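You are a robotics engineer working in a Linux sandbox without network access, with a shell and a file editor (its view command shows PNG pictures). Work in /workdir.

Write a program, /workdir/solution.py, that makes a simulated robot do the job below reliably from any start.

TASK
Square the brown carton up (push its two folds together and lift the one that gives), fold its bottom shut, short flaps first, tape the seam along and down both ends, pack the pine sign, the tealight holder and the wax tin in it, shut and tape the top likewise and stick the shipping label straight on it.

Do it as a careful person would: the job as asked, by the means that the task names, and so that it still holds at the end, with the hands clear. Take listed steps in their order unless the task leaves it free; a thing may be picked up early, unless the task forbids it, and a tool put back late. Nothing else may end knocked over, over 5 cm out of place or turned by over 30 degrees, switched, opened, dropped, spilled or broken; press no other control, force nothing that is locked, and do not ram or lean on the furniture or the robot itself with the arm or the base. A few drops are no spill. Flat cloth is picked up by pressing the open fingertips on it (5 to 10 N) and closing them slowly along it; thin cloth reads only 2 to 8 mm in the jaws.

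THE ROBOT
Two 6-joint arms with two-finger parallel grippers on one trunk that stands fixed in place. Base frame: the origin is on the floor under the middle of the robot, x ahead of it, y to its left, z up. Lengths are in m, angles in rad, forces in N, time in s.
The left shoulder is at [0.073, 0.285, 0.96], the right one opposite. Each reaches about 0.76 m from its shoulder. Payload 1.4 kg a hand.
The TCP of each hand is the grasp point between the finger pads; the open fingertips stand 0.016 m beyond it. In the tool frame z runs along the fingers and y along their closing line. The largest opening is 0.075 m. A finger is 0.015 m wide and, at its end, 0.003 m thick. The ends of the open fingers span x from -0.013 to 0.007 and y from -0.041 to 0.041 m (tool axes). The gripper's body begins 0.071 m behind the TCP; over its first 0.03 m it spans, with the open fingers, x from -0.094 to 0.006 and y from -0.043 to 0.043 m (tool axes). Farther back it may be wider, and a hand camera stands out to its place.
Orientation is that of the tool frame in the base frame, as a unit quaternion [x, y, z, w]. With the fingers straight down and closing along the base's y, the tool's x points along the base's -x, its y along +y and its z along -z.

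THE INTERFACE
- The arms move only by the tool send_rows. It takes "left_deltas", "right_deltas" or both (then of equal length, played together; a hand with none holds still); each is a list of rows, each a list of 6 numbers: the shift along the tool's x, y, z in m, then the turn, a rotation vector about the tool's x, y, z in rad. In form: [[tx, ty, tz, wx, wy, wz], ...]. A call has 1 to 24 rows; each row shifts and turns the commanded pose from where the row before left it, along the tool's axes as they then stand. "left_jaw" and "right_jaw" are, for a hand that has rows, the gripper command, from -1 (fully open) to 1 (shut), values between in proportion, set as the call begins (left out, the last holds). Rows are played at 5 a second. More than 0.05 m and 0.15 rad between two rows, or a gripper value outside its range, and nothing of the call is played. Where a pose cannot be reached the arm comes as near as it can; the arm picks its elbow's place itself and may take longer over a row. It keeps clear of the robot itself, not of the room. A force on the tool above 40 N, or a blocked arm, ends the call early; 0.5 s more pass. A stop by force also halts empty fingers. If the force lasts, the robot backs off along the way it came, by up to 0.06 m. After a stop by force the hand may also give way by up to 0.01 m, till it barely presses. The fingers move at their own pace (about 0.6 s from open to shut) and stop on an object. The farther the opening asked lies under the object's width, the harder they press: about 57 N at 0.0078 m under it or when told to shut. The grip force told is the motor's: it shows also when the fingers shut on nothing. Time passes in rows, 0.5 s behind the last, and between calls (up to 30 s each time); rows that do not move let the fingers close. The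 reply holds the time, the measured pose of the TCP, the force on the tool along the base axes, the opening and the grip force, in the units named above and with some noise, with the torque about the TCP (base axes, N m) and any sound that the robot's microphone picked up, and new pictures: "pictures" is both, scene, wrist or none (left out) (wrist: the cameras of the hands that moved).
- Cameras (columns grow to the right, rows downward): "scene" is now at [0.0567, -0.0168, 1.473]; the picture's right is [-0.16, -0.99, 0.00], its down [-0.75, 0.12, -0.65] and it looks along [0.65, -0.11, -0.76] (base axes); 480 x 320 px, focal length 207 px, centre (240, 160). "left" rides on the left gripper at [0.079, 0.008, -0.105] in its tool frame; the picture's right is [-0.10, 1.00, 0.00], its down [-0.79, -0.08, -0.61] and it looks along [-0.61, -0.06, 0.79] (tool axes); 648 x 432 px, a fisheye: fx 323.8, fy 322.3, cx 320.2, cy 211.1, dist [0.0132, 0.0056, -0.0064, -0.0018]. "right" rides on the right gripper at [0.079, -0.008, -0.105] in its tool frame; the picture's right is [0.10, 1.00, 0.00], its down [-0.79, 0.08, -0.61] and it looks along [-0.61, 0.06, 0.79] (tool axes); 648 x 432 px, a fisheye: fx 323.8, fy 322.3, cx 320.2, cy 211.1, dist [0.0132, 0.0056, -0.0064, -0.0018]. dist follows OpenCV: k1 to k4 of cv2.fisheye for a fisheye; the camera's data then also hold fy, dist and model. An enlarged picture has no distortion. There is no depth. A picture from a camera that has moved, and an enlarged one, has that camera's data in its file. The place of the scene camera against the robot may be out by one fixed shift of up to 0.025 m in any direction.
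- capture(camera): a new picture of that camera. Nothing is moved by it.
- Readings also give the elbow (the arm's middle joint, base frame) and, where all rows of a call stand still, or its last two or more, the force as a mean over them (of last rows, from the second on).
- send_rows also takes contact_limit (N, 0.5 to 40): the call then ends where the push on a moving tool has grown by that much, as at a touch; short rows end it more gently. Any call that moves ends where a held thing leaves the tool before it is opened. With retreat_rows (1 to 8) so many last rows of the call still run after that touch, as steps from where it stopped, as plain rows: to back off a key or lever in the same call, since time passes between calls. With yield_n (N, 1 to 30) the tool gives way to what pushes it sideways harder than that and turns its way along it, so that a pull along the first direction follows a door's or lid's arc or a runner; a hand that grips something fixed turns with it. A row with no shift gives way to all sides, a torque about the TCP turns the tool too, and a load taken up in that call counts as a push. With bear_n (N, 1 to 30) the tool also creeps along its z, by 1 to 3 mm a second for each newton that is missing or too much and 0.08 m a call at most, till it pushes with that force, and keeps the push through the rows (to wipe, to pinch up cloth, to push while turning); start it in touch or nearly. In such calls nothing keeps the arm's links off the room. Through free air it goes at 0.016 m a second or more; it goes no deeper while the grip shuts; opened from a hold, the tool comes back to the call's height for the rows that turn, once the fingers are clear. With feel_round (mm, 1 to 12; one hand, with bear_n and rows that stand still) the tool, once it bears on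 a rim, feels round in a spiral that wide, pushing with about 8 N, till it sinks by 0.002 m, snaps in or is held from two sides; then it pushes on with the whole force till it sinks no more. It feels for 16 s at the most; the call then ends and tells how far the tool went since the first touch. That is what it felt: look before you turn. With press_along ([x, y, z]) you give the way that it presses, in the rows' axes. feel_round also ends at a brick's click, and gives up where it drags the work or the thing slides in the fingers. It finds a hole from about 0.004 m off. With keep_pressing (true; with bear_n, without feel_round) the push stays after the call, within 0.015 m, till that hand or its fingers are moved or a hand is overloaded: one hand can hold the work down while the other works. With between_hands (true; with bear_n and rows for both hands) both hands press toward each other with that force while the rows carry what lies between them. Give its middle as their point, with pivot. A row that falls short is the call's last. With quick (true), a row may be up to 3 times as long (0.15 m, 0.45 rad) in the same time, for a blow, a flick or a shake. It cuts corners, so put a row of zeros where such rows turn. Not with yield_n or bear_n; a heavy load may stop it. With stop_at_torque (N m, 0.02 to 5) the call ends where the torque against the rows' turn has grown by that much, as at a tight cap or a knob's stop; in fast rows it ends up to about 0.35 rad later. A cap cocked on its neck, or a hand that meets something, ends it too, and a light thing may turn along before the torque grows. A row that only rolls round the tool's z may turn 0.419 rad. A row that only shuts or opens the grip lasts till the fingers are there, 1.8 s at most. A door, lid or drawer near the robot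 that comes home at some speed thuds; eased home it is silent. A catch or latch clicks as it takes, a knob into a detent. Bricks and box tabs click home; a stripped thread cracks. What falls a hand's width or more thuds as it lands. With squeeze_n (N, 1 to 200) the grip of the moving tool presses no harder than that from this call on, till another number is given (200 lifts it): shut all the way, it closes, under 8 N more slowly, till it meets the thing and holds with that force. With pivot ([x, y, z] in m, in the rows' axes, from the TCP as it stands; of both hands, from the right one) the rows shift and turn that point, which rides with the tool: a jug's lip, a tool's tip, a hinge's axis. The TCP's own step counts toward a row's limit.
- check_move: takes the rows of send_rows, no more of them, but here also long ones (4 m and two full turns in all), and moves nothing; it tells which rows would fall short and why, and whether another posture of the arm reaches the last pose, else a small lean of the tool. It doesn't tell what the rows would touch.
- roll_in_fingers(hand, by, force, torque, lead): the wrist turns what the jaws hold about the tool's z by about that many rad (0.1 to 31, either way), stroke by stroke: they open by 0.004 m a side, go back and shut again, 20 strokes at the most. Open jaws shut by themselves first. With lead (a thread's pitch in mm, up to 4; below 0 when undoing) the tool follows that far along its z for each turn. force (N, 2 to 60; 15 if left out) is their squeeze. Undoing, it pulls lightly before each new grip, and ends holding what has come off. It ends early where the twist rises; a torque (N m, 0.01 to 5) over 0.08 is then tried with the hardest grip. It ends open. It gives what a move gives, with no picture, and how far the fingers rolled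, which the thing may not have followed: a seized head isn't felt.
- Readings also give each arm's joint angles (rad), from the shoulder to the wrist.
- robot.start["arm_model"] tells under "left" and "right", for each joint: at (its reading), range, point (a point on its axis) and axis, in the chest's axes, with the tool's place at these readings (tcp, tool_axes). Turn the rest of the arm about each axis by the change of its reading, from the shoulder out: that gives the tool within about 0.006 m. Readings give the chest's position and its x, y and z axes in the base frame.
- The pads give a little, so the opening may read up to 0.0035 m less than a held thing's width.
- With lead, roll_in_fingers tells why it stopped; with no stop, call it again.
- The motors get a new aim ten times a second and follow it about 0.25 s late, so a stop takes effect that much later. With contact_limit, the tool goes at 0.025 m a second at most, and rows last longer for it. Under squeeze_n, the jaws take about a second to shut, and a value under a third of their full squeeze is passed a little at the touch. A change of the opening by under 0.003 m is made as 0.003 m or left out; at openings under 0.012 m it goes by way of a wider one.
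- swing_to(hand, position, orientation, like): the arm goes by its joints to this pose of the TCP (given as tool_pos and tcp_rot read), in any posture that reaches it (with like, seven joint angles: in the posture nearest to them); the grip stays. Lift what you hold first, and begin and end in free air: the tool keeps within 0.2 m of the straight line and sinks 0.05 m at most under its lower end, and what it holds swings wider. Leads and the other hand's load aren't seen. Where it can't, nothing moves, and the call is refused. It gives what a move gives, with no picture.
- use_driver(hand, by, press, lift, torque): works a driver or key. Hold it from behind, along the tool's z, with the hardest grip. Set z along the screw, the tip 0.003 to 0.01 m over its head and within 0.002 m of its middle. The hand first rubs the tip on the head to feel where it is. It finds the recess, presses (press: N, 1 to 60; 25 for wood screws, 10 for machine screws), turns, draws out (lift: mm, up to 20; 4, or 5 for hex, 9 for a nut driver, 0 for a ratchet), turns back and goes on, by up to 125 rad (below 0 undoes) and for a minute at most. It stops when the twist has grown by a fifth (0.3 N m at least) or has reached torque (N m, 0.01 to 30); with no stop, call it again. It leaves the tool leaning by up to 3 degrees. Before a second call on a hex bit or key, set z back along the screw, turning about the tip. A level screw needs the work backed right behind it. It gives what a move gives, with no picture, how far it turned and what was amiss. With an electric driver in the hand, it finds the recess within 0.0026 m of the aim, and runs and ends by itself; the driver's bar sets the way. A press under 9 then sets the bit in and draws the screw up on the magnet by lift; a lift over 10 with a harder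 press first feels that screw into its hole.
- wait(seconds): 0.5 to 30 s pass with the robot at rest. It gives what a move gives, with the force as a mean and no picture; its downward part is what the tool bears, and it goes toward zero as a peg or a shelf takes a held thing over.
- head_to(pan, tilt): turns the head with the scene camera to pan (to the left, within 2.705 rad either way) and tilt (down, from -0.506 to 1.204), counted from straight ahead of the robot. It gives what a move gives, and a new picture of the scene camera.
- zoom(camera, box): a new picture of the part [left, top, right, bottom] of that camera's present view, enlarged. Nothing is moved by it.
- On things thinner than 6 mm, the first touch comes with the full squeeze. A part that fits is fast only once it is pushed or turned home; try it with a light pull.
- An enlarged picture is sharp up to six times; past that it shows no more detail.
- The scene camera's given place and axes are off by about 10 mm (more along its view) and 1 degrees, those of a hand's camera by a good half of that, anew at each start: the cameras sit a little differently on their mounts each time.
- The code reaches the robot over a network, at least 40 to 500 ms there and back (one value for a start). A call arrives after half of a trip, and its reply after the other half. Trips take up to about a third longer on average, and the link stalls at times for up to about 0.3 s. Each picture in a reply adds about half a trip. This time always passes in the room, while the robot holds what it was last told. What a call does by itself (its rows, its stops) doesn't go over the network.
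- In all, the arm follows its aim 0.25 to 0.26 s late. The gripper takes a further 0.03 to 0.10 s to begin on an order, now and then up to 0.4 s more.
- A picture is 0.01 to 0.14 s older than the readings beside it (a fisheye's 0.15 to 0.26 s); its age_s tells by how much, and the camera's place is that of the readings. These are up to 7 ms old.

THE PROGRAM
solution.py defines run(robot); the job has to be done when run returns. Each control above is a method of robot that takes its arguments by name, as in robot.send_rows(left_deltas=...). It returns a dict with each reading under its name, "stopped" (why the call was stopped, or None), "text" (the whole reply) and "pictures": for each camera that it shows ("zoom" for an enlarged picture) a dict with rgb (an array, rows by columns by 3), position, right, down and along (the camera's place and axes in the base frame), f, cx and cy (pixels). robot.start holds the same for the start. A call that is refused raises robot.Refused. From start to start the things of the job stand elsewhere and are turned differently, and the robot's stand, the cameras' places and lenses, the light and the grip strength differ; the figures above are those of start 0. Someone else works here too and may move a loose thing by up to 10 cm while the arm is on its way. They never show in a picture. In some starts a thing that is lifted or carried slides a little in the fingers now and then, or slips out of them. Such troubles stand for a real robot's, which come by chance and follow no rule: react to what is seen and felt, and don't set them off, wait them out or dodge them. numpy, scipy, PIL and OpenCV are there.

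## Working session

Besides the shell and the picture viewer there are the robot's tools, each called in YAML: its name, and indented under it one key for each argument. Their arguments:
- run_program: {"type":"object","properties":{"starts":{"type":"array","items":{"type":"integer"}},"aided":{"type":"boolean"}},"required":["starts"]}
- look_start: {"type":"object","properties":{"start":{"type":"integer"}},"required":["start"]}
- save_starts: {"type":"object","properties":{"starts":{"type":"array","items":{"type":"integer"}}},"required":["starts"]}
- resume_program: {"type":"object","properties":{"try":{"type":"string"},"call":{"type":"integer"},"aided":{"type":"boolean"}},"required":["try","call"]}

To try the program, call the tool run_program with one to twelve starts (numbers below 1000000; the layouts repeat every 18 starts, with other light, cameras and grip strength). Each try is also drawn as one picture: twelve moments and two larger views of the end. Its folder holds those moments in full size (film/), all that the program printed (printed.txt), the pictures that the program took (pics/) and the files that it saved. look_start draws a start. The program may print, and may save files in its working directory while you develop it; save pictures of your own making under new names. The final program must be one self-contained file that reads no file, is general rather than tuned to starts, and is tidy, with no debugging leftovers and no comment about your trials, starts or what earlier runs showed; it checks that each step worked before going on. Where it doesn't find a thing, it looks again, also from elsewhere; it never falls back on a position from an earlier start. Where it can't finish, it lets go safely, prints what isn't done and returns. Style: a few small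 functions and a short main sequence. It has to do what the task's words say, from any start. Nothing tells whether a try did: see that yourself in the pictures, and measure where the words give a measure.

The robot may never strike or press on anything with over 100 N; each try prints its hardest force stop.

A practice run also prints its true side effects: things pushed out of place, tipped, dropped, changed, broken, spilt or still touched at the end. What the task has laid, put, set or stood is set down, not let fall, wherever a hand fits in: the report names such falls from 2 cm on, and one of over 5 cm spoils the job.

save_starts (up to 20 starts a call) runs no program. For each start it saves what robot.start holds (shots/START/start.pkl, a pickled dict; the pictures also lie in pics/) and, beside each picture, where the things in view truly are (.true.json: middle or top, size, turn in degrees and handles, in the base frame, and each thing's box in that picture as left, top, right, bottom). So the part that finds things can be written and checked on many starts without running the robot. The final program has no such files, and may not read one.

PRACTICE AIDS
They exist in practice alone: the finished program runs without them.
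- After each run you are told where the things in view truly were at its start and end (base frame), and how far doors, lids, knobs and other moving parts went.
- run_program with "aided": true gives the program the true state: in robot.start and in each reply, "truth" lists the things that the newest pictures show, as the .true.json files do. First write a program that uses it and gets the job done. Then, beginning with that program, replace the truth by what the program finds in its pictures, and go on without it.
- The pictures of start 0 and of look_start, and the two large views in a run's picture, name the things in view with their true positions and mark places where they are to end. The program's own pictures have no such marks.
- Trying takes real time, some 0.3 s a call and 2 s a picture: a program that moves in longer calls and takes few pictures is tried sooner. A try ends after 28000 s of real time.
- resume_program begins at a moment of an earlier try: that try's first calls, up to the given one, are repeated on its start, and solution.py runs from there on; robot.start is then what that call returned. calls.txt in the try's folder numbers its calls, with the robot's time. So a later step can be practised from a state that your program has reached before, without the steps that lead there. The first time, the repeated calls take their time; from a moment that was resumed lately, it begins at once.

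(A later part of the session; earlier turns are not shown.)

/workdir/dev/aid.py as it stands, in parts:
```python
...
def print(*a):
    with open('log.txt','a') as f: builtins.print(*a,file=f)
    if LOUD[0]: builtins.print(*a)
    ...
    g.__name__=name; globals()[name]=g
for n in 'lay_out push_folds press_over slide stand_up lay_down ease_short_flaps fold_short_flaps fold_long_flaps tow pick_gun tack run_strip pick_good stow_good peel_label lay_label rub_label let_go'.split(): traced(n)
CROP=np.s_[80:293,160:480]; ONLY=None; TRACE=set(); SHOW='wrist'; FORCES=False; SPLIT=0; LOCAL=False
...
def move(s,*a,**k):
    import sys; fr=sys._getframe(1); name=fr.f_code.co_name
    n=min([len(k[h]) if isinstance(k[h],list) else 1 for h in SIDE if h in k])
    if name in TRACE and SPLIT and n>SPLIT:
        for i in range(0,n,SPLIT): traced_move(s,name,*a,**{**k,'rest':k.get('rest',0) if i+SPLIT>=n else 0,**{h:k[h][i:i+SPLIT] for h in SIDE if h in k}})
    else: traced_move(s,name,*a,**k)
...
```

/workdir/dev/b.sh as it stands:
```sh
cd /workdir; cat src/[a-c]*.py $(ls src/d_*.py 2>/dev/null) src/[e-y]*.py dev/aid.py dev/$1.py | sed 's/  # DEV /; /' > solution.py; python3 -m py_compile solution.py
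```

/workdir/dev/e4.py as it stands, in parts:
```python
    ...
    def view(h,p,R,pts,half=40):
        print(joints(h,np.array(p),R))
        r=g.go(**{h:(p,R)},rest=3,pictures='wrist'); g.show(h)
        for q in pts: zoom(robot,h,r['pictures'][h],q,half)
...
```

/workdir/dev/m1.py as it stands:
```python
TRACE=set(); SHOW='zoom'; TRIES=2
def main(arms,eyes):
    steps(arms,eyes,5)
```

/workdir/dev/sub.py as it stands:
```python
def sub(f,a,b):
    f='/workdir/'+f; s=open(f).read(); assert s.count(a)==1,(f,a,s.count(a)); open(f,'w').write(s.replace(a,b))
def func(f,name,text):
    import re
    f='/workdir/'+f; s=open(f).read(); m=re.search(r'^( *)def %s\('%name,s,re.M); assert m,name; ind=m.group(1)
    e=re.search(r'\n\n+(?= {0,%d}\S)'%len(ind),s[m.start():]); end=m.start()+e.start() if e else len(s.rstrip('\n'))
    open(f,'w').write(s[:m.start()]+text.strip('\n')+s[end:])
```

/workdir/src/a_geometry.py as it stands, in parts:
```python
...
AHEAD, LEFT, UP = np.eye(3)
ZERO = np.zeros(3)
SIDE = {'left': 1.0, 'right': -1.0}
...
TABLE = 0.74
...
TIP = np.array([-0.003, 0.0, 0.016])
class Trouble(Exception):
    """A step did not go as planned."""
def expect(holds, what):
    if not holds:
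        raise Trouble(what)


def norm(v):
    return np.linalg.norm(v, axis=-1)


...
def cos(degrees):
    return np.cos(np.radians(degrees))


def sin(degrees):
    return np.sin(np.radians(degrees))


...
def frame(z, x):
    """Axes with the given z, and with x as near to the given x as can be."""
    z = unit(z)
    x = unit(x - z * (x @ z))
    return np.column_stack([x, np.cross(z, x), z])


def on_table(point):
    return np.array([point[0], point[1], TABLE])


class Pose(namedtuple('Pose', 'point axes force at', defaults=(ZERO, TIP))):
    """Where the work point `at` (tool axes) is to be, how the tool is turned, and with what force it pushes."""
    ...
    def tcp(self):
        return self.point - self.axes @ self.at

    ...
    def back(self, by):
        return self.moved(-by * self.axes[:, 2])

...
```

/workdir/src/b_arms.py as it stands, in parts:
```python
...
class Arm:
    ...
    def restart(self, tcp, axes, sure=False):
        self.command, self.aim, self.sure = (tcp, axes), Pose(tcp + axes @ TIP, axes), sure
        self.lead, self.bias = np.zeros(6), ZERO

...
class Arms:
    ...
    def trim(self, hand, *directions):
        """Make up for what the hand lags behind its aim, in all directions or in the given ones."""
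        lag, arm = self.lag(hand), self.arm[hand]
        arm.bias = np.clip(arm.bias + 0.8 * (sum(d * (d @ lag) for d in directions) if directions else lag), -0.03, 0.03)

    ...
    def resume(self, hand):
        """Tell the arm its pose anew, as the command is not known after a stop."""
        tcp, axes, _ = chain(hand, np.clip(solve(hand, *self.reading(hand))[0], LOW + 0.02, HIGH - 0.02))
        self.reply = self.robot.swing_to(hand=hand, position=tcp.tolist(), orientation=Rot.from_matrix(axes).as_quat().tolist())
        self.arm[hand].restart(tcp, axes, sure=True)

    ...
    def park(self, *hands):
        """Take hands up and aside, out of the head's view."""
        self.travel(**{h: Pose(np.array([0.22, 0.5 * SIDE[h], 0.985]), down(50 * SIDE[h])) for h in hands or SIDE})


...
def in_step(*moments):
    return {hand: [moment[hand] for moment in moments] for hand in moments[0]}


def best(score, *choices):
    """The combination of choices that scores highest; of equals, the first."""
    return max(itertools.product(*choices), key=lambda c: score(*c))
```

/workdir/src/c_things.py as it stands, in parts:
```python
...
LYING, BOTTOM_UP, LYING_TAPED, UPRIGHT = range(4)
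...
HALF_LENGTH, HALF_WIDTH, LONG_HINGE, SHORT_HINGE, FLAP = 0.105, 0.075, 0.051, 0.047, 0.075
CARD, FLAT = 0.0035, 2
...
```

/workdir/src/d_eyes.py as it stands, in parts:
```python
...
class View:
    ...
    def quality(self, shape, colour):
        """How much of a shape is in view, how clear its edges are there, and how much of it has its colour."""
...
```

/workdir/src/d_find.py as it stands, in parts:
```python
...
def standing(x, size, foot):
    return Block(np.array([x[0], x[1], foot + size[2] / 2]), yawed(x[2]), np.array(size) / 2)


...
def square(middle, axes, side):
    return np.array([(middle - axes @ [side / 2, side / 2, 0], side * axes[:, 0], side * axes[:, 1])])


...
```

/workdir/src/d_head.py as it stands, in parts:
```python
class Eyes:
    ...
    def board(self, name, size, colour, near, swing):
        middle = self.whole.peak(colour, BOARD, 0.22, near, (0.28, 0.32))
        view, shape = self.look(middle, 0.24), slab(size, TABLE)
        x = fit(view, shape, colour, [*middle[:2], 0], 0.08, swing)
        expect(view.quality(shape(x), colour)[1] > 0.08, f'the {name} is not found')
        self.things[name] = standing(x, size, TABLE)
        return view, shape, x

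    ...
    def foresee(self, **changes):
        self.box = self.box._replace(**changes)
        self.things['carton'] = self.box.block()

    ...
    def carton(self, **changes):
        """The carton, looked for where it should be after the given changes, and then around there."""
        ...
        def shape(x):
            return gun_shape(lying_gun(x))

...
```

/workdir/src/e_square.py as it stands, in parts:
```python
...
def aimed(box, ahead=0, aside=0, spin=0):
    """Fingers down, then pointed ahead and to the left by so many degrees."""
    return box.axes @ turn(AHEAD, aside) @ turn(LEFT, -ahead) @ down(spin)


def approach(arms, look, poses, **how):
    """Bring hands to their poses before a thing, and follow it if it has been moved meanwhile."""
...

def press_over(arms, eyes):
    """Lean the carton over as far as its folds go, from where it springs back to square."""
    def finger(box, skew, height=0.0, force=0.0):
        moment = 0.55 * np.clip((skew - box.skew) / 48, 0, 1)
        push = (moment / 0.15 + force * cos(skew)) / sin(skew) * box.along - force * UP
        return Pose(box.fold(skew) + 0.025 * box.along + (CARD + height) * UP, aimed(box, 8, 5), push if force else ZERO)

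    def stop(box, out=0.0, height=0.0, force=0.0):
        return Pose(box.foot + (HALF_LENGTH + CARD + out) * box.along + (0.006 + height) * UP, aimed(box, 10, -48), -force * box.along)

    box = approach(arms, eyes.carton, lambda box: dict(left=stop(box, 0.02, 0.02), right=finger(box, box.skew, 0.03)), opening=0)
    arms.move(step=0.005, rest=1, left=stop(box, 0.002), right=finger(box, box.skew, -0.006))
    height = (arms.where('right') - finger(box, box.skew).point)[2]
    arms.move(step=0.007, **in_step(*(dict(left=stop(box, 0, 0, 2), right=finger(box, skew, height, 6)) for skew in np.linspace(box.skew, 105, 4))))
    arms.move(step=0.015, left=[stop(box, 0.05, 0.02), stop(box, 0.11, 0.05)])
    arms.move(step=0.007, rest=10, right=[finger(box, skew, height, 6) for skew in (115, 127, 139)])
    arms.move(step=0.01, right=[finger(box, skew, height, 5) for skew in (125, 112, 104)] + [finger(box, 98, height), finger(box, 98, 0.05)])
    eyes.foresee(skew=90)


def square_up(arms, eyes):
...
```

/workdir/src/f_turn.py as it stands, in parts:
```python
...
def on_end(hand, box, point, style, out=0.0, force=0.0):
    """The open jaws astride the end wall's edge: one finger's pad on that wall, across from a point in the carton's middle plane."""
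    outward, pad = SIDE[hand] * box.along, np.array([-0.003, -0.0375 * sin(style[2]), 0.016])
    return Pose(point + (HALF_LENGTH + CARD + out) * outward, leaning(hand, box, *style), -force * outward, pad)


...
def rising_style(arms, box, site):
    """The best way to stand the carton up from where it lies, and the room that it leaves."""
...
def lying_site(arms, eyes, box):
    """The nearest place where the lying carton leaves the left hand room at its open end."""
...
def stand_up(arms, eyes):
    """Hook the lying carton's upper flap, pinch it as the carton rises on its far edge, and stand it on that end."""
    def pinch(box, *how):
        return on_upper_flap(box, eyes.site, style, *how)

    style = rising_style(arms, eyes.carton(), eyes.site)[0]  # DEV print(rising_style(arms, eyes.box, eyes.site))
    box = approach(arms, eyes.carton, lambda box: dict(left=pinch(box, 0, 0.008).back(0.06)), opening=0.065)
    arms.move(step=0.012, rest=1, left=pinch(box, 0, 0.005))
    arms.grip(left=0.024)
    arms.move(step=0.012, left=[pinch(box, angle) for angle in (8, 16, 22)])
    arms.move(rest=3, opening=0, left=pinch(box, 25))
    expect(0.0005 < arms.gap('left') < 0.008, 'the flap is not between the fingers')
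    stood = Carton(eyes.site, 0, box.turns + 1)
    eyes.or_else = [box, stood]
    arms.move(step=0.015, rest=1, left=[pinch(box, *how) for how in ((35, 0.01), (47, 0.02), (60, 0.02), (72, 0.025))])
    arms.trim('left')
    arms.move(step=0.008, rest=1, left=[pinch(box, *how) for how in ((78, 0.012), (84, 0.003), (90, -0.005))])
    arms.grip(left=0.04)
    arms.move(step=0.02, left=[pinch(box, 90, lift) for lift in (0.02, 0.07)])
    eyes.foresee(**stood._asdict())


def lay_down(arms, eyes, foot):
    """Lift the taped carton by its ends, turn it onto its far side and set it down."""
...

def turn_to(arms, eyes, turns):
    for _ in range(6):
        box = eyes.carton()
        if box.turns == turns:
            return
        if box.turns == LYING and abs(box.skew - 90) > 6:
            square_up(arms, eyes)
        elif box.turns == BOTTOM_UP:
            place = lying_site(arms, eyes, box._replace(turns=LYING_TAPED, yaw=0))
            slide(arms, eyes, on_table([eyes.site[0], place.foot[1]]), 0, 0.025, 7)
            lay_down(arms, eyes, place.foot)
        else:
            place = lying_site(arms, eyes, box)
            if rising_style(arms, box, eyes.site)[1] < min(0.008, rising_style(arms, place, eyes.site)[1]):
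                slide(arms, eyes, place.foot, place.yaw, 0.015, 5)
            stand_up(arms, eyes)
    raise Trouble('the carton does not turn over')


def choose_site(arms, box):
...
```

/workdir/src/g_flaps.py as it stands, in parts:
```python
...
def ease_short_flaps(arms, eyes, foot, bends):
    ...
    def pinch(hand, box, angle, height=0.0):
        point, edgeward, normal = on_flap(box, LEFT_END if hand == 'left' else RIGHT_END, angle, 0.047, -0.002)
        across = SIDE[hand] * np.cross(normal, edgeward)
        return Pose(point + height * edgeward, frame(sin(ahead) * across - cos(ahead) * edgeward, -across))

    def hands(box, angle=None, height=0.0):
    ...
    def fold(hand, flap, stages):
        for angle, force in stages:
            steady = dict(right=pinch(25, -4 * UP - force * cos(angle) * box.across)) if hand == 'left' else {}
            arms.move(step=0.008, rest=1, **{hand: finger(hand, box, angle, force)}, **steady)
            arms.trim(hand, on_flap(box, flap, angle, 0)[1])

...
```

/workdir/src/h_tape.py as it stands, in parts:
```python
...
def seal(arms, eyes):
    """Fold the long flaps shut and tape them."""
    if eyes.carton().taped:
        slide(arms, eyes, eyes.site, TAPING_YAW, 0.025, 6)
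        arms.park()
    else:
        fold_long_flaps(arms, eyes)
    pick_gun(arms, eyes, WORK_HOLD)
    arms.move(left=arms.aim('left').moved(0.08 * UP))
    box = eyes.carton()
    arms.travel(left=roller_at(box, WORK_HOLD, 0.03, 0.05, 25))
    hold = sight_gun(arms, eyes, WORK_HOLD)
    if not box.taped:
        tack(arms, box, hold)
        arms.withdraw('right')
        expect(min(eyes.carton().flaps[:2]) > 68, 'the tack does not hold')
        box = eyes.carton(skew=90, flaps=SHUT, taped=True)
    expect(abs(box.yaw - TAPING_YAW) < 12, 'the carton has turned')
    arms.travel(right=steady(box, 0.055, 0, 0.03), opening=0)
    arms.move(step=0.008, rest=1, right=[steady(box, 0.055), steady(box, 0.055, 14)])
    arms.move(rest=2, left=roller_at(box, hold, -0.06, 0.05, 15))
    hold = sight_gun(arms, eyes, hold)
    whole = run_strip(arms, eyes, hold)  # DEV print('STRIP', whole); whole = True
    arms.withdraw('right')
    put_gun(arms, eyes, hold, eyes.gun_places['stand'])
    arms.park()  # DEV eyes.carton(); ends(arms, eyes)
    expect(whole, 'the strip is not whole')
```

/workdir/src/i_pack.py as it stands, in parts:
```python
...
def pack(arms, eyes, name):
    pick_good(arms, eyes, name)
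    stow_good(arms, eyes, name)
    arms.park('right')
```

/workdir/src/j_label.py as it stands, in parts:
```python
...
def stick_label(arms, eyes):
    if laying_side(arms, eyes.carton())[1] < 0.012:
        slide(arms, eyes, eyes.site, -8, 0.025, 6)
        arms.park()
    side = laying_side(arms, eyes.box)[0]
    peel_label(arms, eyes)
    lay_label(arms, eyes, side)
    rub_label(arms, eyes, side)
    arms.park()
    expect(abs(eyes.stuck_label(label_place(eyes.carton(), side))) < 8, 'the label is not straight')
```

```bash
cd /workdir; python3 - <<'E'
exec(open('/workdir/dev/sub.py').read())
func('src/e_square.py','press_over','''def press_over(arms, eyes):
    """Lean the carton over as far as its folds go, from where it springs back to square.
    The right fingers sit astride the upper fold and bear down on it, so that the carton does not slide."""
    def astride(box, skew, force=0.0, rest=90):
        slant, moment = np.interp(skew, [60, 139], [40, 20]), 0.55 * np.clip((skew - rest) / 48, 0, 1)
        push = (moment / 0.15 + force * cos(skew)) / sin(skew) * box.along - force * UP
        point = box.fold(skew) + (0.04 * sin(skew + slant) - CARD) / sin(skew) * box.along + CARD * UP
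        return Pose(point, aimed(box, 8, slant), push if force else ZERO, TIP + 0.02 * LEFT)

    def stop(box, out=0.0, height=0.0, force=0.0):
        return Pose(box.foot + (HALF_LENGTH + CARD + out) * box.along + (0.006 + height) * UP, aimed(box, 10, -48), -force * box.along)

    box = approach(arms, eyes.carton, lambda box: dict(left=stop(box, 0.02, 0.02), right=astride(box, box.skew).back(0.055)), opening=dict(left=0, right=0.04))
    arms.move(step=0.007, rest=1, left=stop(box, 0.002), right=astride(box, box.skew).back(-0.002))
    arms.move(step=0.007, **in_step(*(dict(left=stop(box, 0, 0, 1), right=astride(box, skew, 6, box.skew)) for skew in np.linspace(box.skew, 105, 4))))
    arms.move(step=0.015, left=[stop(box, 0.05, 0.02), stop(box, 0.11, 0.05)])
    arms.move(step=0.007, rest=10, right=[astride(box, skew, 6, box.skew) for skew in (115, 127, 139)])
    arms.move(step=0.01, right=[astride(box, skew, 5) for skew in (125, 112, 104)] + [astride(box, 96), astride(box, 92).back(0.07)])
    eyes.foresee(skew=90)
''')
func('src/f_turn.py','slide','''def shift(arms, eyes, foot, yaw):
    """Take the carton between the hands, just off the table, and bring it to a place."""
    def hand_at(hand, box, style, out=0.0, force=0.0, lift=0.0):
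        return on_end(hand, box, box.middle + (lift + (0.045 if box.turns in (LYING, LYING_TAPED) else 0.022)) * UP, style, out, force)

    def hands(box, *how):
        return {hand: hand_at(hand, box, styles[hand], *how) for hand in SIDE}

    def room(hand, style):
        return min(0.012, arms.room(['carton'], 0.075, **{hand: [hand_at(hand, b, style, 0.03) for b in (box, goal)]}))

    box = eyes.box
    goal, squeeze = box._replace(foot=foot, yaw=yaw), 4 if box.turns == LYING else 7
    styles = {hand: best(lambda *style: room(hand, style), (30, 38), (70, 85, 58), (90, -90)) for hand in SIDE}  # DEV print(styles, [round(float(room(h, styles[h])), 3) for h in SIDE])
    box = approach(arms, eyes.carton, lambda box: hands(box, 0.045), opening=0.075)
    arms.move(step=0.01, rest=1, **hands(box, 0.012))
    for hand in SIDE:
        arms.trim(hand, box.across, UP)
    arms.move(step=0.007, rest=1, **in_step(hands(box, -0.003), hands(box, 0, squeeze)))
    way = [box._replace(foot=box.foot + k * (foot - box.foot), yaw=box.yaw + k * (yaw - box.yaw)) for k in (0, 0.33, 0.67, 1)]
    arms.move(step=0.012, rest=1, **in_step(*(hands(b, 0, squeeze, 0.016) for b in way)))
    for hand in SIDE:
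        arms.trim(hand, goal.across)
    arms.move(step=0.006, rest=1, **hands(goal, 0, squeeze, -0.002))
    arms.move(step=0.012, **in_step(hands(goal), hands(goal, 0.02), hands(goal, 0.06, 0, 0.015)))
    eyes.foresee(foot=foot, yaw=yaw)


def slide(arms, eyes, foot, yaw):
    """Bring the carton to a place, unless it is there."""
    for _ in range(4):
        box = eyes.carton()
        if norm(box.foot - foot) < 0.025 and abs(box.yaw - yaw) < 6:
            return
        shift(arms, eyes, foot, yaw)
    raise Trouble('the carton does not stay where it is brought')
''')
func('src/f_turn.py','turn_to','''def turn_to(arms, eyes, turns):
    for _ in range(8):
        box = eyes.carton()
        if box.turns == turns:
            return
        if box.turns == LYING and abs(box.skew - 90) > 6:
            square_up(arms, eyes)
        elif box.turns == BOTTOM_UP:
            place = lying_site(arms, eyes, box._replace(turns=LYING_TAPED, yaw=0))
            slide(arms, eyes, on_table([eyes.site[0], place.foot[1]]), 0)
            lay_down(arms, eyes, place.foot)
        else:
            place = lying_site(arms, eyes, box)
            if rising_style(arms, box, eyes.site)[1] < min(0.011, rising_style(arms, place, eyes.site)[1]) - 0.005:
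                shift(arms, eyes, place.foot, place.yaw)
            else:
                stand_up(arms, eyes)
    raise Trouble('the carton does not turn over')
''')
sub('src/f_turn.py',"    style = rising_style(arms, eyes.carton(), eyes.site)[0]","    arms.park('right')\n    style = rising_style(arms, eyes.carton(), eyes.site)[0]")
sub('src/h_tape.py',"TAPING_YAW, 0.025, 6)","TAPING_YAW)")
sub('src/j_label.py',"-8, 0.025, 6)","-8)")
sub('src/g_flaps.py',"""        across = SIDE[hand] * np.cross(normal, edgeward)
        return Pose(point + height * edgeward, frame(sin(ahead) * across - cos(ahead) * edgeward, -across))""","""        across = SIDE[hand] * np.cross(normal, edgeward)
        edgeward = cos(max(angle, 0)) * edgeward + sin(max(angle, 0)) * normal
        return Pose(point + height * edgeward, frame(sin(ahead) * across - cos(ahead) * edgeward, -across))""")
sub('src/b_arms.py',"""        self.reply = self.robot.swing_to(hand=hand, position=tcp.tolist(), orientation=Rot.from_matrix(axes).as_quat().tolist())
        self.arm[hand].restart(tcp, axes, sure=True)""","""        with contextlib.suppress(self.robot.Refused):
            self.reply = self.robot.swing_to(hand=hand, position=tcp.tolist(), orientation=Rot.from_matrix(axes).as_quat().tolist())
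            self.arm[hand].restart(tcp, axes, sure=True)""")
sub('src/d_head.py',"""        expect(view.quality(shape(x), colour)[1] > 0.08, f'the {name} is not found')
        self.things[name] = standing(x, size, TABLE)""","""        if view.quality(shape(x), colour)[1] > 0.08:
            self.things[name] = standing(x, size, TABLE)
        expect(name in self.things, f'the {name} is not found')""")
sub('dev/aid.py','press_over slide stand_up','press_over shift stand_up')
E
sed -i 's/steps(arms,eyes,5)/steps(arms,eyes,7)/' dev/m1.py; sh dev/b.sh m1; cat dev/sub.py
```

```text
def sub(f,a,b):
    f='/workdir/'+f; s=open(f).read(); assert s.count(a)==1,(f,a,s.count(a)); open(f,'w').write(s.replace(a,b))
def func(f,name,text):
    import re
    f='/workdir/'+f; s=open(f).read(); m=re.search(r'^( *)def %s\('%name,s,re.M); assert m,name; ind=m.group(1)
    e=re.search(r'\n\n+(?= {0,%d}\S)'%len(ind),s[m.start():]); end=m.start()+e.start() if e else len(s.rstrip('\n'))
    open(f,'w').write(s[:m.start()]+text.strip('\n')+s[end:])
```

run_program:
  starts: [3,4,7,9,14,16]
  aided: true

```text
start 3: the program ran to its end; ended at 427 s after 228 calls; force stops 0; side effects: order carton back is still touched; picture: runs/136_start3/film.png
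truly, at the start (base frame, m): pine sign middle [0.529, -0.335, 0.764], turned -68.0 degrees; brown carton inside top [0.348, 0.069, 0.818], turned -96.0 degrees; tealight holder middle [0.433, -0.423, 0.775], turned -74.0 degrees; wax tin middle [0.399, -0.331, 0.769], turned -70.0 degrees; shipping label middle [0.569, 0.495, 0.83], turned -93.0 degrees; brown carton back bottom flap middle [0.289, -0.076, 0.751], turned to 0.0 degrees (shut 90.0, open 0.0); brown carton left bottom flap middle [0.311, 0.103, 0.748], turned to 0.0 degrees (shut 90.0, open 0.0); brown carton front bottom flap middle [0.304, 0.074, 0.742], turned to 0.0 degrees (shut 90.0, open 0.0); brown carton back wall middle [0.378, -0.084, 0.751], turned to 178.0 degrees (shut 90.0, open 0.0); brown carton left wall middle [0.396, 0.095, 0.748], turned to 2.0 degrees (shut 90.0, open 0.0); brown carton back top flap middle [0.466, -0.093, 0.751], turned to 0.0 degrees (shut 90.0, open 0.0); brown carton left top flap middle [0.48, 0.086, 0.748], turned to 0.0 degrees (shut 90.0, open 0.0); brown carton front top flap middle [0.481, 0.056, 0.742], turned to 0.0 degrees (shut 90.0, open 0.0); red work board middle [0.463, -0.359, 0.747], turned -70.0 degrees; carton leaflet middle [0.689, 0.014, 0.873], turned -91.0 degrees; red tape gun middle [0.491, 0.358, 0.784], turned -3.0 degrees
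truly, at the end (base frame, m): brown carton middle [0.365, -0.022, 0.742], turned -94.0 degrees; pine sign middle [0.529, -0.336, 0.764], turned -68.0 degrees; brown carton inside top [0.321, -0.019, 0.818], turned -94.0 degrees; tealight holder middle [0.433, -0.424, 0.775], turned -74.0 degrees; wax tin middle [0.4, -0.331, 0.769], turned -70.0 degrees; shipping label middle [0.569, 0.495, 0.83], turned -93.0 degrees; brown carton back wall middle [0.365, -0.022, 0.895], turned to 90.0 degrees (shut 90.0, open 0.0); brown carton back bottom flap middle [0.277, -0.015, 0.895], turned to 0.0 degrees (shut 90.0, open 0.0); brown carton left wall middle [0.373, 0.084, 0.819], turned to 90.0 degrees (shut 90.0, open 0.0); brown carton left bottom flap middle [0.289, 0.091, 0.819], turned to -0.0 degrees (shut 90.0, open 0.0); brown carton back top flap middle [0.454, -0.029, 0.895], turned to 0.0 degrees (shut 90.0, open 0.0); brown carton right wall middle [0.357, -0.129, 0.819], turned to 90.0 degrees (shut 90.0, open 0.0); brown carton left top flap middle [0.458, 0.078, 0.819], turned to -0.0 degrees (shut 90.0, open 0.0); brown carton right bottom flap middle [0.273, -0.122, 0.819], turned to 0.0 degrees (shut 90.0, open 0.0); brown carton right top flap middle [0.442, -0.135, 0.818], turned to 0.9 degrees (shut 90.0, open 0.0); brown carton front bottom flap middle [0.277, -0.016, 0.742], turned to 1.1 degrees (shut 90.0, open 0.0)
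truly, parts that move: brown carton back bottom flap turns from 90 (shut) to 0 (open) degrees: 0 at the start, 0 to 0 on the way, 0 at the end; brown carton left bottom flap turns from 90 (shut) to 0 (open) degrees: 0 at the start, 0 to 0 on the way, -0 at the end; brown carton front bottom flap turns from 90 (shut) to 0 (open) degrees: 0 at the start, 0 to 1.2 on the way, 1.1 at the end; brown carton back wall turns from 90 (shut) to 0 (open) degrees: 178 at the start, 45 to 178 on the way, 90 at the end; brown carton left wall turns from 90 (shut) to 0 (open) degrees: 2 at the start, 2 to 135.1 on the way, 90 at the end; brown carton back top flap turns from 90 (shut) to 0 (open) degrees: 0 at the start, 0 to 0 on the way, 0 at the end; brown carton left top flap turns from 90 (shut) to 0 (open) degrees: 0 at the start, 0 to 0 on the way, -0 at the end; brown carton front top flap turns from 90 (shut) to 0 (open) degrees: 0 at the start, 0 to 1.3 on the way, 1 at the end
#145 T turn_to: the carton does not turn over
#226 T turn_to: the carton does not turn over
FAILED step 3 #227

start 4: the program ran to its end; ended at 287 s after 132 calls; force stops 0; side effects: none; picture: runs/136_start4/film.png
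truly, at the start (base frame, m): pine sign middle [0.517, -0.491, 0.764], turned -33.0 degrees; brown carton inside top [0.453, -0.12, 0.818], turned -94.0 degrees; tealight holder middle [0.49, -0.618, 0.775], turned -39.0 degrees; wax tin middle [0.409, -0.562, 0.769], turned -35.0 degrees; shipping label middle [0.588, 0.34, 0.83], turned -95.0 degrees; brown carton left bottom flap middle [0.415, -0.087, 0.748], turned to 0.0 degrees (shut 90.0, open 0.0); brown carton front bottom flap middle [0.409, -0.117, 0.742], turned to 0.0 degrees (shut 90.0, open 0.0); brown carton left wall middle [0.499, -0.093, 0.748], turned to 2.0 degrees (shut 90.0, open 0.0); brown carton back bottom flap middle [0.399, -0.266, 0.751], turned to 0.0 degrees (shut 90.0, open 0.0); red work board middle [0.477, -0.548, 0.747], turned -35.0 degrees; brown carton right bottom flap middle [0.4, -0.297, 0.744], turned to -0.0 degrees (shut 90.0, open 0.0); brown carton left top flap middle [0.584, -0.099, 0.748], turned to 0.0 degrees (shut 90.0, open 0.0); brown carton back wall middle [0.487, -0.272, 0.751], turned to 178.0 degrees (shut 90.0, open 0.0); red tape gun middle [0.504, 0.207, 0.784], turned -5.0 degrees; black work board middle [0.516, 0.274, 0.747], turned -95.0 degrees
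truly, at the end (base frame, m): brown carton middle [0.435, -0.063, 0.866], turned -17.0 degrees; pine sign middle [0.517, -0.491, 0.764], turned -33.0 degrees; brown carton inside top [0.458, 0.01, 0.911], turned -17.0 degrees; tealight holder middle [0.49, -0.618, 0.775], turned -39.0 degrees; wax tin middle [0.409, -0.562, 0.769], turned -35.0 degrees; shipping label middle [0.588, 0.34, 0.83], turned -95.0 degrees; red tape gun middle [0.436, 0.409, 0.784], turned -77.0 degrees; red work board middle [0.477, -0.548, 0.747], turned -35.0 degrees
truly, parts that move: brown carton left bottom flap turns from 90 (shut) to 0 (open) degrees: 0 at the start, -44.1 to 2.6 on the way, 1.9 at the end; brown carton front bottom flap turns from 90 (shut) to 0 (open) degrees: 0 at the start, -0.4 to 0.9 on the way, 0.5 at the end; brown carton left wall turns from 90 (shut) to 0 (open) degrees: 2 at the start, 2 to 135 on the way, 55.8 at the end; brown carton back bottom flap turns from 90 (shut) to 0 (open) degrees: 0 at the start, -13.6 to 0 on the way, -6.6 at the end; brown carton right bottom flap turns from 90 (shut) to 0 (open) degrees: -0 at the start, -43.8 to 1.5 on the way, -14.2 at the end; brown carton left top flap turns from 90 (shut) to 0 (open) degrees: 0 at the start, 0 to 0 on the way, -0 at the end; brown carton back wall turns from 90 (shut) to 0 (open) degrees: 178 at the start, 45 to 178 on the way, 124.2 at the end; brown carton back top flap turns from 90 (shut) to 0 (open) degrees: 0 at the start, -0.2 to 2 on the way, -0.2 at the end
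#120 T fold_short_flaps>carton>find_carton: the carton is not found
#130 T take_stock>find_carton: the carton is not found
FAILED step 5 #131

start 7: the program ran to its end; ended at 236 s after 125 calls; force stops 0; side effects: none; picture: runs/136_start7/film.png
truly, at the start (base frame, m): pine sign middle [0.495, -0.566, 0.764], turned 175.0 degrees; brown carton inside top [0.409, -0.025, 0.818], turned -86.0 degrees; tealight holder middle [0.461, -0.44, 0.775], turned 169.0 degrees; wax tin middle [0.558, -0.453, 0.769], turned 173.0 degrees; shipping label middle [0.563, 0.333, 0.83], turned -93.0 degrees; brown carton left bottom flap middle [0.367, 0.003, 0.748], turned to 0.0 degrees (shut 90.0, open 0.0); brown carton front bottom flap middle [0.365, -0.028, 0.742], turned to 0.0 degrees (shut 90.0, open 0.0); brown carton left wall middle [0.452, 0.008, 0.748], turned to 2.0 degrees (shut 90.0, open 0.0); red tape gun middle [0.484, 0.197, 0.784], turned -3.0 degrees; brown carton back bottom flap middle [0.375, -0.177, 0.751], turned to 0.0 degrees (shut 90.0, open 0.0); brown carton left top flap middle [0.537, 0.014, 0.748], turned to 0.0 degrees (shut 90.0, open 0.0); brown carton front top flap middle [0.543, -0.016, 0.742], turned to 0.0 degrees (shut 90.0, open 0.0); brown carton right bottom flap middle [0.381, -0.207, 0.744], turned to -0.0 degrees (shut 90.0, open 0.0); brown carton back wall middle [0.464, -0.171, 0.751], turned to 178.0 degrees (shut 90.0, open 0.0); black work board middle [0.494, 0.264, 0.747], turned -93.0 degrees; red work board middle [0.504, -0.496, 0.747], turned 173.0 degrees
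truly, at the end (base frame, m): brown carton middle [0.296, -0.072, 0.866], turned -83.0 degrees; pine sign middle [0.495, -0.566, 0.764], turned 175.0 degrees; brown carton inside top [0.372, -0.062, 0.911], turned -83.0 degrees; tealight holder middle [0.461, -0.44, 0.775], turned 169.0 degrees; wax tin middle [0.558, -0.453, 0.769], turned 173.0 degrees; shipping label middle [0.563, 0.333, 0.83], turned -93.0 degrees; brown carton right bottom flap middle [0.385, -0.187, 0.951], turned to 0.0 degrees (shut 90.0, open 0.0); brown carton left bottom flap middle [0.359, 0.025, 0.951], turned to -1.2 degrees (shut 90.0, open 0.0); brown carton left wall middle [0.359, 0.025, 0.866], turned to 75.4 degrees (shut 90.0, open 0.0); brown carton back bottom flap middle [0.454, -0.09, 0.955], turned to -8.6 degrees (shut 90.0, open 0.0); brown carton right wall middle [0.386, -0.187, 0.866], turned to 75.4 degrees (shut 90.0, open 0.0); brown carton front bottom flap middle [0.296, -0.072, 0.955], turned to 0.5 degrees (shut 90.0, open 0.0); brown carton back wall middle [0.448, -0.09, 0.866], turned to 104.6 degrees (shut 90.0, open 0.0); brown carton left top flap middle [0.359, 0.025, 0.782], turned to -0.7 degrees (shut 90.0, open 0.0); brown carton right top flap middle [0.385, -0.187, 0.782], turned to 0.1 degrees (shut 90.0, open 0.0); brown carton back top flap middle [0.448, -0.091, 0.778], turned to 1.1 degrees (shut 90.0, open 0.0)
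truly, parts that move: brown carton left bottom flap turns from 90 (shut) to 0 (open) degrees: 0 at the start, -1.2 to 0 on the way, -1.2 at the end; brown carton front bottom flap turns from 90 (shut) to 0 (open) degrees: 0 at the start, 0 to 0.5 on the way, 0.5 at the end; brown carton left wall turns from 90 (shut) to 0 (open) degrees: 2 at the start, 2 to 135 on the way, 75.4 at the end; brown carton back bottom flap turns from 90 (shut) to 0 (open) degrees: 0 at the start, -20.6 to 1.1 on the way, -8.6 at the end; brown carton left top flap turns from 90 (shut) to 0 (open) degrees: 0 at the start, -0.9 to 0 on the way, -0.7 at the end; brown carton front top flap turns from 90 (shut) to 0 (open) degrees: 0 at the start, 0 to 4.9 on the way, 1.2 at the end; brown carton right bottom flap turns from 90 (shut) to 0 (open) degrees: -0 at the start, -0 to -0 on the way, 0 at the end; brown carton back wall turns from 90 (shut) to 0 (open) degrees: 178 at the start, 45 to 178 on the way, 104.6 at the end
#103 T ease_bottom>ease_short_flaps>approach: it does not stay in its place
#123 T ease_bottom>ease_short_flaps>approach: it does not stay in its place
FAILED step 4 #124

start 9: the program ran to its end; ended at 188 s after 102 calls; force stops 1, the hardest at 40 N; side effects: none; picture: runs/136_start9/film.png
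truly, at the start (base frame, m): pine sign middle [0.41, -0.355, 0.764], turned 16.0 degrees; brown carton inside top [0.332, -0.01, 0.818], turned -88.0 degrees; tealight holder middle [0.489, -0.459, 0.775], turned 10.0 degrees; wax tin middle [0.394, -0.484, 0.769], turned 14.0 degrees; shipping label middle [0.566, 0.392, 0.83], turned -89.0 degrees; brown carton left bottom flap middle [0.29, 0.019, 0.748], turned to 0.0 degrees (shut 90.0, open 0.0); brown carton back bottom flap middle [0.293, -0.161, 0.751], turned to 0.0 degrees (shut 90.0, open 0.0); brown carton back wall middle [0.381, -0.158, 0.751], turned to 178.0 degrees (shut 90.0, open 0.0); brown carton front bottom flap middle [0.288, -0.012, 0.742], turned to 0.0 degrees (shut 90.0, open 0.0); brown carton left wall middle [0.375, 0.022, 0.748], turned to 2.0 degrees (shut 90.0, open 0.0); brown carton back top flap middle [0.47, -0.155, 0.751], turned to 0.0 degrees (shut 90.0, open 0.0); brown carton left top flap middle [0.46, 0.024, 0.748], turned to 0.0 degrees (shut 90.0, open 0.0); brown carton front top flap middle [0.465, -0.006, 0.742], turned to 0.0 degrees (shut 90.0, open 0.0); red work board middle [0.428, -0.423, 0.747], turned 14.0 degrees; red tape gun middle [0.496, 0.252, 0.784], turned 1.0 degrees; carton leaflet middle [0.68, -0.112, 0.873], turned -88.0 degrees
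truly, at the end (base frame, m): brown carton middle [0.407, 0.012, 0.742], turned -141.0 degrees; pine sign middle [0.41, -0.355, 0.764], turned 16.0 degrees; brown carton inside top [0.379, 0.046, 0.818], turned -141.0 degrees; tealight holder middle [0.489, -0.459, 0.775], turned 10.0 degrees; wax tin middle [0.394, -0.484, 0.769], turned 14.0 degrees; shipping label middle [0.566, 0.391, 0.83], turned -89.0 degrees; brown carton left bottom flap middle [0.423, 0.134, 0.817], turned to -0.6 degrees (shut 90.0, open 0.0); black work board middle [0.503, 0.318, 0.747], turned -89.0 degrees; brown carton left wall middle [0.477, 0.068, 0.817], turned to 76.9 degrees (shut 90.0, open 0.0); brown carton right top flap middle [0.364, -0.132, 0.816], turned to -0.0 degrees (shut 90.0, open 0.0); brown carton right wall middle [0.311, -0.066, 0.816], turned to 76.9 degrees (shut 90.0, open 0.0); brown carton back top flap middle [0.437, -0.079, 0.892], turned to 0.0 degrees (shut 90.0, open 0.0); brown carton back wall middle [0.381, -0.01, 0.892], turned to 103.1 degrees (shut 90.0, open 0.0); brown carton right bottom flap middle [0.257, 0.0, 0.816], turned to 0.0 degrees (shut 90.0, open 0.0); brown carton left top flap middle [0.53, 0.002, 0.817], turned to 0.2 degrees (shut 90.0, open 0.0); brown carton back bottom flap middle [0.325, 0.059, 0.892], turned to -0.9 degrees (shut 90.0, open 0.0)
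truly, parts that move: brown carton left bottom flap turns from 90 (shut) to 0 (open) degrees: 0 at the start, -1.4 to 0 on the way, -0.6 at the end; brown carton back bottom flap turns from 90 (shut) to 0 (open) degrees: 0 at the start, -2.3 to 1.1 on the way, -0.9 at the end; brown carton back wall turns from 90 (shut) to 0 (open) degrees: 178 at the start, 45 to 178 on the way, 103.1 at the end; brown carton front bottom flap turns from 90 (shut) to 0 (open) degrees: 0 at the start, 0 to 1 on the way, 1 at the end; brown carton left wall turns from 90 (shut) to 0 (open) degrees: 2 at the start, 2 to 135 on the way, 76.9 at the end; brown carton back top flap turns from 90 (shut) to 0 (open) degrees: 0 at the start, 0 to 0 on the way, 0 at the end; brown carton left top flap turns from 90 (shut) to 0 (open) degrees: 0 at the start, 0 to 0.2 on the way, 0.2 at the end; brown carton front top flap turns from 90 (shut) to 0 (open) degrees: 0 at the start, 0 to 0.4 on the way, 0.4 at the end
#84 T turn_to>stand_up>grip: the arm was stopped: stopped in row 1 (left hand): the held thing left the tool; the commanded pose is now the
#100 T turn_to>square_up>press_over>approach>travel: the arm was stopped: stopped in row 16 (left hand): the force on the tool passed its limit at 40 N (the readin
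FAILED step 3 #101

start 14: the program ran to its end; ended at 222 s after 116 calls; force stops 0; side effects: order carton right is still touched; order carton back is still touched; order leaflet is still touched; picture: runs/136_start14/film.png
truly, at the start (base frame, m): pine sign middle [0.267, -0.421, 0.764], turned 57.0 degrees; brown carton inside top [0.285, -0.005, 0.818], turned -90.0 degrees; tealight holder middle [0.394, -0.45, 0.775], turned 51.0 degrees; wax tin middle [0.337, -0.53, 0.769], turned 55.0 degrees; shipping label middle [0.405, 0.357, 0.83], turned -90.0 degrees; brown carton left bottom flap middle [0.245, 0.025, 0.748], turned to 0.0 degrees (shut 90.0, open 0.0); brown carton left wall middle [0.33, 0.025, 0.748], turned to 2.0 degrees (shut 90.0, open 0.0); brown carton front bottom flap middle [0.241, -0.005, 0.742], turned to 0.0 degrees (shut 90.0, open 0.0); brown carton left top flap middle [0.415, 0.025, 0.748], turned to 0.0 degrees (shut 90.0, open 0.0); brown carton front top flap middle [0.419, -0.005, 0.742], turned to 0.0 degrees (shut 90.0, open 0.0); brown carton right bottom flap middle [0.245, -0.185, 0.744], turned to -0.0 degrees (shut 90.0, open 0.0); brown carton back bottom flap middle [0.241, -0.155, 0.751], turned to 0.0 degrees (shut 90.0, open 0.0); red tape gun middle [0.333, 0.217, 0.784], turned 0.0 degrees; brown carton back wall middle [0.33, -0.155, 0.751], turned to 178.0 degrees (shut 90.0, open 0.0); red work board middle [0.324, -0.462, 0.747], turned 55.0 degrees; brown carton back top flap middle [0.419, -0.155, 0.751], turned to 0.0 degrees (shut 90.0, open 0.0)
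truly, at the end (base frame, m): brown carton middle [0.341, -0.139, 0.742], turned -109.0 degrees; pine sign middle [0.267, -0.421, 0.764], turned 57.0 degrees; brown carton inside top [0.298, -0.125, 0.818], turned -109.0 degrees; tealight holder middle [0.394, -0.45, 0.775], turned 51.0 degrees; wax tin middle [0.337, -0.53, 0.769], turned 55.0 degrees; shipping label middle [0.405, 0.357, 0.83], turned -90.0 degrees; brown carton right wall middle [0.314, -0.215, 0.814], turned to 110.7 degrees (shut 90.0, open 0.0); brown carton left wall middle [0.384, -0.013, 0.813], turned to 110.7 degrees (shut 90.0, open 0.0); brown carton back wall middle [0.358, -0.089, 0.886], turned to 69.3 degrees (shut 90.0, open 0.0); brown carton right bottom flap middle [0.234, -0.187, 0.814], turned to 0.0 degrees (shut 90.0, open 0.0); brown carton left top flap middle [0.464, -0.042, 0.814], turned to 1.4 degrees (shut 90.0, open 0.0); brown carton left bottom flap middle [0.304, 0.015, 0.813], turned to -1.1 degrees (shut 90.0, open 0.0); brown carton right top flap middle [0.394, -0.243, 0.814], turned to 0.0 degrees (shut 90.0, open 0.0); brown carton back bottom flap middle [0.274, -0.06, 0.886], turned to -1.0 degrees (shut 90.0, open 0.0); brown carton back top flap middle [0.442, -0.118, 0.886], turned to 0.0 degrees (shut 90.0, open 0.0); brown carton front bottom flap middle [0.257, -0.11, 0.743], turned to 1.2 degrees (shut 90.0, open 0.0)
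truly, parts that move: brown carton left bottom flap turns from 90 (shut) to 0 (open) degrees: 0 at the start, -1.1 to 0 on the way, -1.1 at the end; brown carton left wall turns from 90 (shut) to 0 (open) degrees: 2 at the start, 2 to 135 on the way, 110.7 at the end; brown carton front bottom flap turns from 90 (shut) to 0 (open) degrees: 0 at the start, 0 to 1.2 on the way, 1.2 at the end; brown carton left top flap turns from 90 (shut) to 0 (open) degrees: 0 at the start, 0 to 1.4 on the way, 1.4 at the end; brown carton front top flap turns from 90 (shut) to 0 (open) degrees: 0 at the start, 0 to 0.2 on the way, 0.2 at the end; brown carton right bottom flap turns from 90 (shut) to 0 (open) degrees: -0 at the start, -0 to -0 on the way, 0 at the end; brown carton back bottom flap turns from 90 (shut) to 0 (open) degrees: 0 at the start, -1.1 to 1.3 on the way, -1 at the end; brown carton back wall turns from 90 (shut) to 0 (open) degrees: 178 at the start, 45 to 178 on the way, 69.3 at the end
#93 T turn_to>stand_up>grip: the arm was stopped: stopped in row 2 (left hand): the held thing left the tool; the commanded pose is now the
#114 T turn_to>square_up>press_over: the arm was stopped: stopped in row 9 (right hand): the held thing left the tool; the commanded pose is now th
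FAILED step 3 #115

start 16: the program ran to its end; ended at 332 s after 183 calls; force stops 0; side effects: none; picture: runs/136_start16/film.png
truly, at the start (base frame, m): pine sign middle [0.4, -0.382, 0.764], turned 99.0 degrees; brown carton inside top [0.244, 0.075, 0.818], turned -77.0 degrees; tealight holder middle [0.512, -0.317, 0.775], turned 93.0 degrees; wax tin middle [0.525, -0.415, 0.769], turned 97.0 degrees; shipping label middle [0.441, 0.447, 0.83], turned -85.0 degrees; brown carton left wall middle [0.28, 0.115, 0.748], turned to 2.0 degrees (shut 90.0, open 0.0); brown carton left top flap middle [0.363, 0.134, 0.748], turned to 0.0 degrees (shut 90.0, open 0.0); brown carton front top flap middle [0.374, 0.106, 0.742], turned to 0.0 degrees (shut 90.0, open 0.0); brown carton left bottom flap middle [0.197, 0.095, 0.748], turned to 0.0 degrees (shut 90.0, open 0.0); brown carton front bottom flap middle [0.201, 0.065, 0.742], turned to 0.0 degrees (shut 90.0, open 0.0); brown carton back wall middle [0.322, -0.06, 0.751], turned to 178.0 degrees (shut 90.0, open 0.0); brown carton back top flap middle [0.408, -0.04, 0.751], turned to 0.0 degrees (shut 90.0, open 0.0); brown carton back bottom flap middle [0.235, -0.081, 0.751], turned to 0.0 degrees (shut 90.0, open 0.0); red tape gun middle [0.382, 0.302, 0.784], turned 5.0 degrees; carton leaflet middle [0.578, -0.021, 0.873], turned -90.0 degrees; black work board middle [0.382, 0.37, 0.747], turned -85.0 degrees
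truly, at the end (base frame, m): brown carton middle [0.267, -0.043, 0.866], turned -81.0 degrees; pine sign middle [0.4, -0.382, 0.764], turned 99.0 degrees; brown carton inside top [0.343, -0.032, 0.911], turned -81.0 degrees; tealight holder middle [0.512, -0.317, 0.775], turned 93.0 degrees; wax tin middle [0.525, -0.415, 0.769], turned 97.0 degrees; shipping label middle [0.441, 0.447, 0.83], turned -85.0 degrees; brown carton right bottom flap middle [0.359, -0.136, 0.951], turned to 0.6 degrees (shut 90.0, open 0.0); brown carton left bottom flap middle [0.327, 0.076, 0.951], turned to -1.2 degrees (shut 90.0, open 0.0); brown carton front bottom flap middle [0.267, -0.043, 0.955], turned to 0.1 degrees (shut 90.0, open 0.0); brown carton back bottom flap middle [0.419, -0.018, 0.955], turned to -0.4 degrees (shut 90.0, open 0.0); brown carton right wall middle [0.359, -0.136, 0.866], turned to 90.5 degrees (shut 90.0, open 0.0); brown carton left wall middle [0.327, 0.075, 0.866], turned to 90.5 degrees (shut 90.0, open 0.0); brown carton back wall middle [0.419, -0.018, 0.866], turned to 89.5 degrees (shut 90.0, open 0.0); brown carton right top flap middle [0.359, -0.136, 0.782], turned to 0.0 degrees (shut 90.0, open 0.0); brown carton left top flap middle [0.327, 0.074, 0.782], turned to 0.6 degrees (shut 90.0, open 0.0); brown carton front top flap middle [0.268, -0.043, 0.778], turned to 1.3 degrees (shut 90.0, open 0.0)
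truly, parts that move: brown carton left wall turns from 90 (shut) to 0 (open) degrees: 2 at the start, 2 to 135 on the way, 90.5 at the end; brown carton left top flap turns from 90 (shut) to 0 (open) degrees: 0 at the start, 0 to 0.6 on the way, 0.6 at the end; brown carton front top flap turns from 90 (shut) to 0 (open) degrees: 0 at the start, 0 to 7.1 on the way, 1.3 at the end; brown carton left bottom flap turns from 90 (shut) to 0 (open) degrees: 0 at the start, -1.2 to 0.1 on the way, -1.2 at the end; brown carton front bottom flap turns from 90 (shut) to 0 (open) degrees: 0 at the start, 0 to 0.1 on the way, 0.1 at the end; brown carton back wall turns from 90 (shut) to 0 (open) degrees: 178 at the start, 45 to 178 on the way, 89.5 at the end; brown carton back top flap turns from 90 (shut) to 0 (open) degrees: 0 at the start, -3.4 to 0.2 on the way, -1.3 at the end; brown carton back bottom flap turns from 90 (shut) to 0 (open) degrees: 0 at the start, -4.7 to 9.2 on the way, -0.4 at the end
#118 T turn_to>shift: the arm was stopped: out of reach
#166 T ease_bottom>ease_short_flaps>approach>carton>find_carton: the carton is not found
#181 T ease_bottom>ease_short_flaps>approach>carton>find_carton: the carton is not found
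FAILED step 4 #182
```

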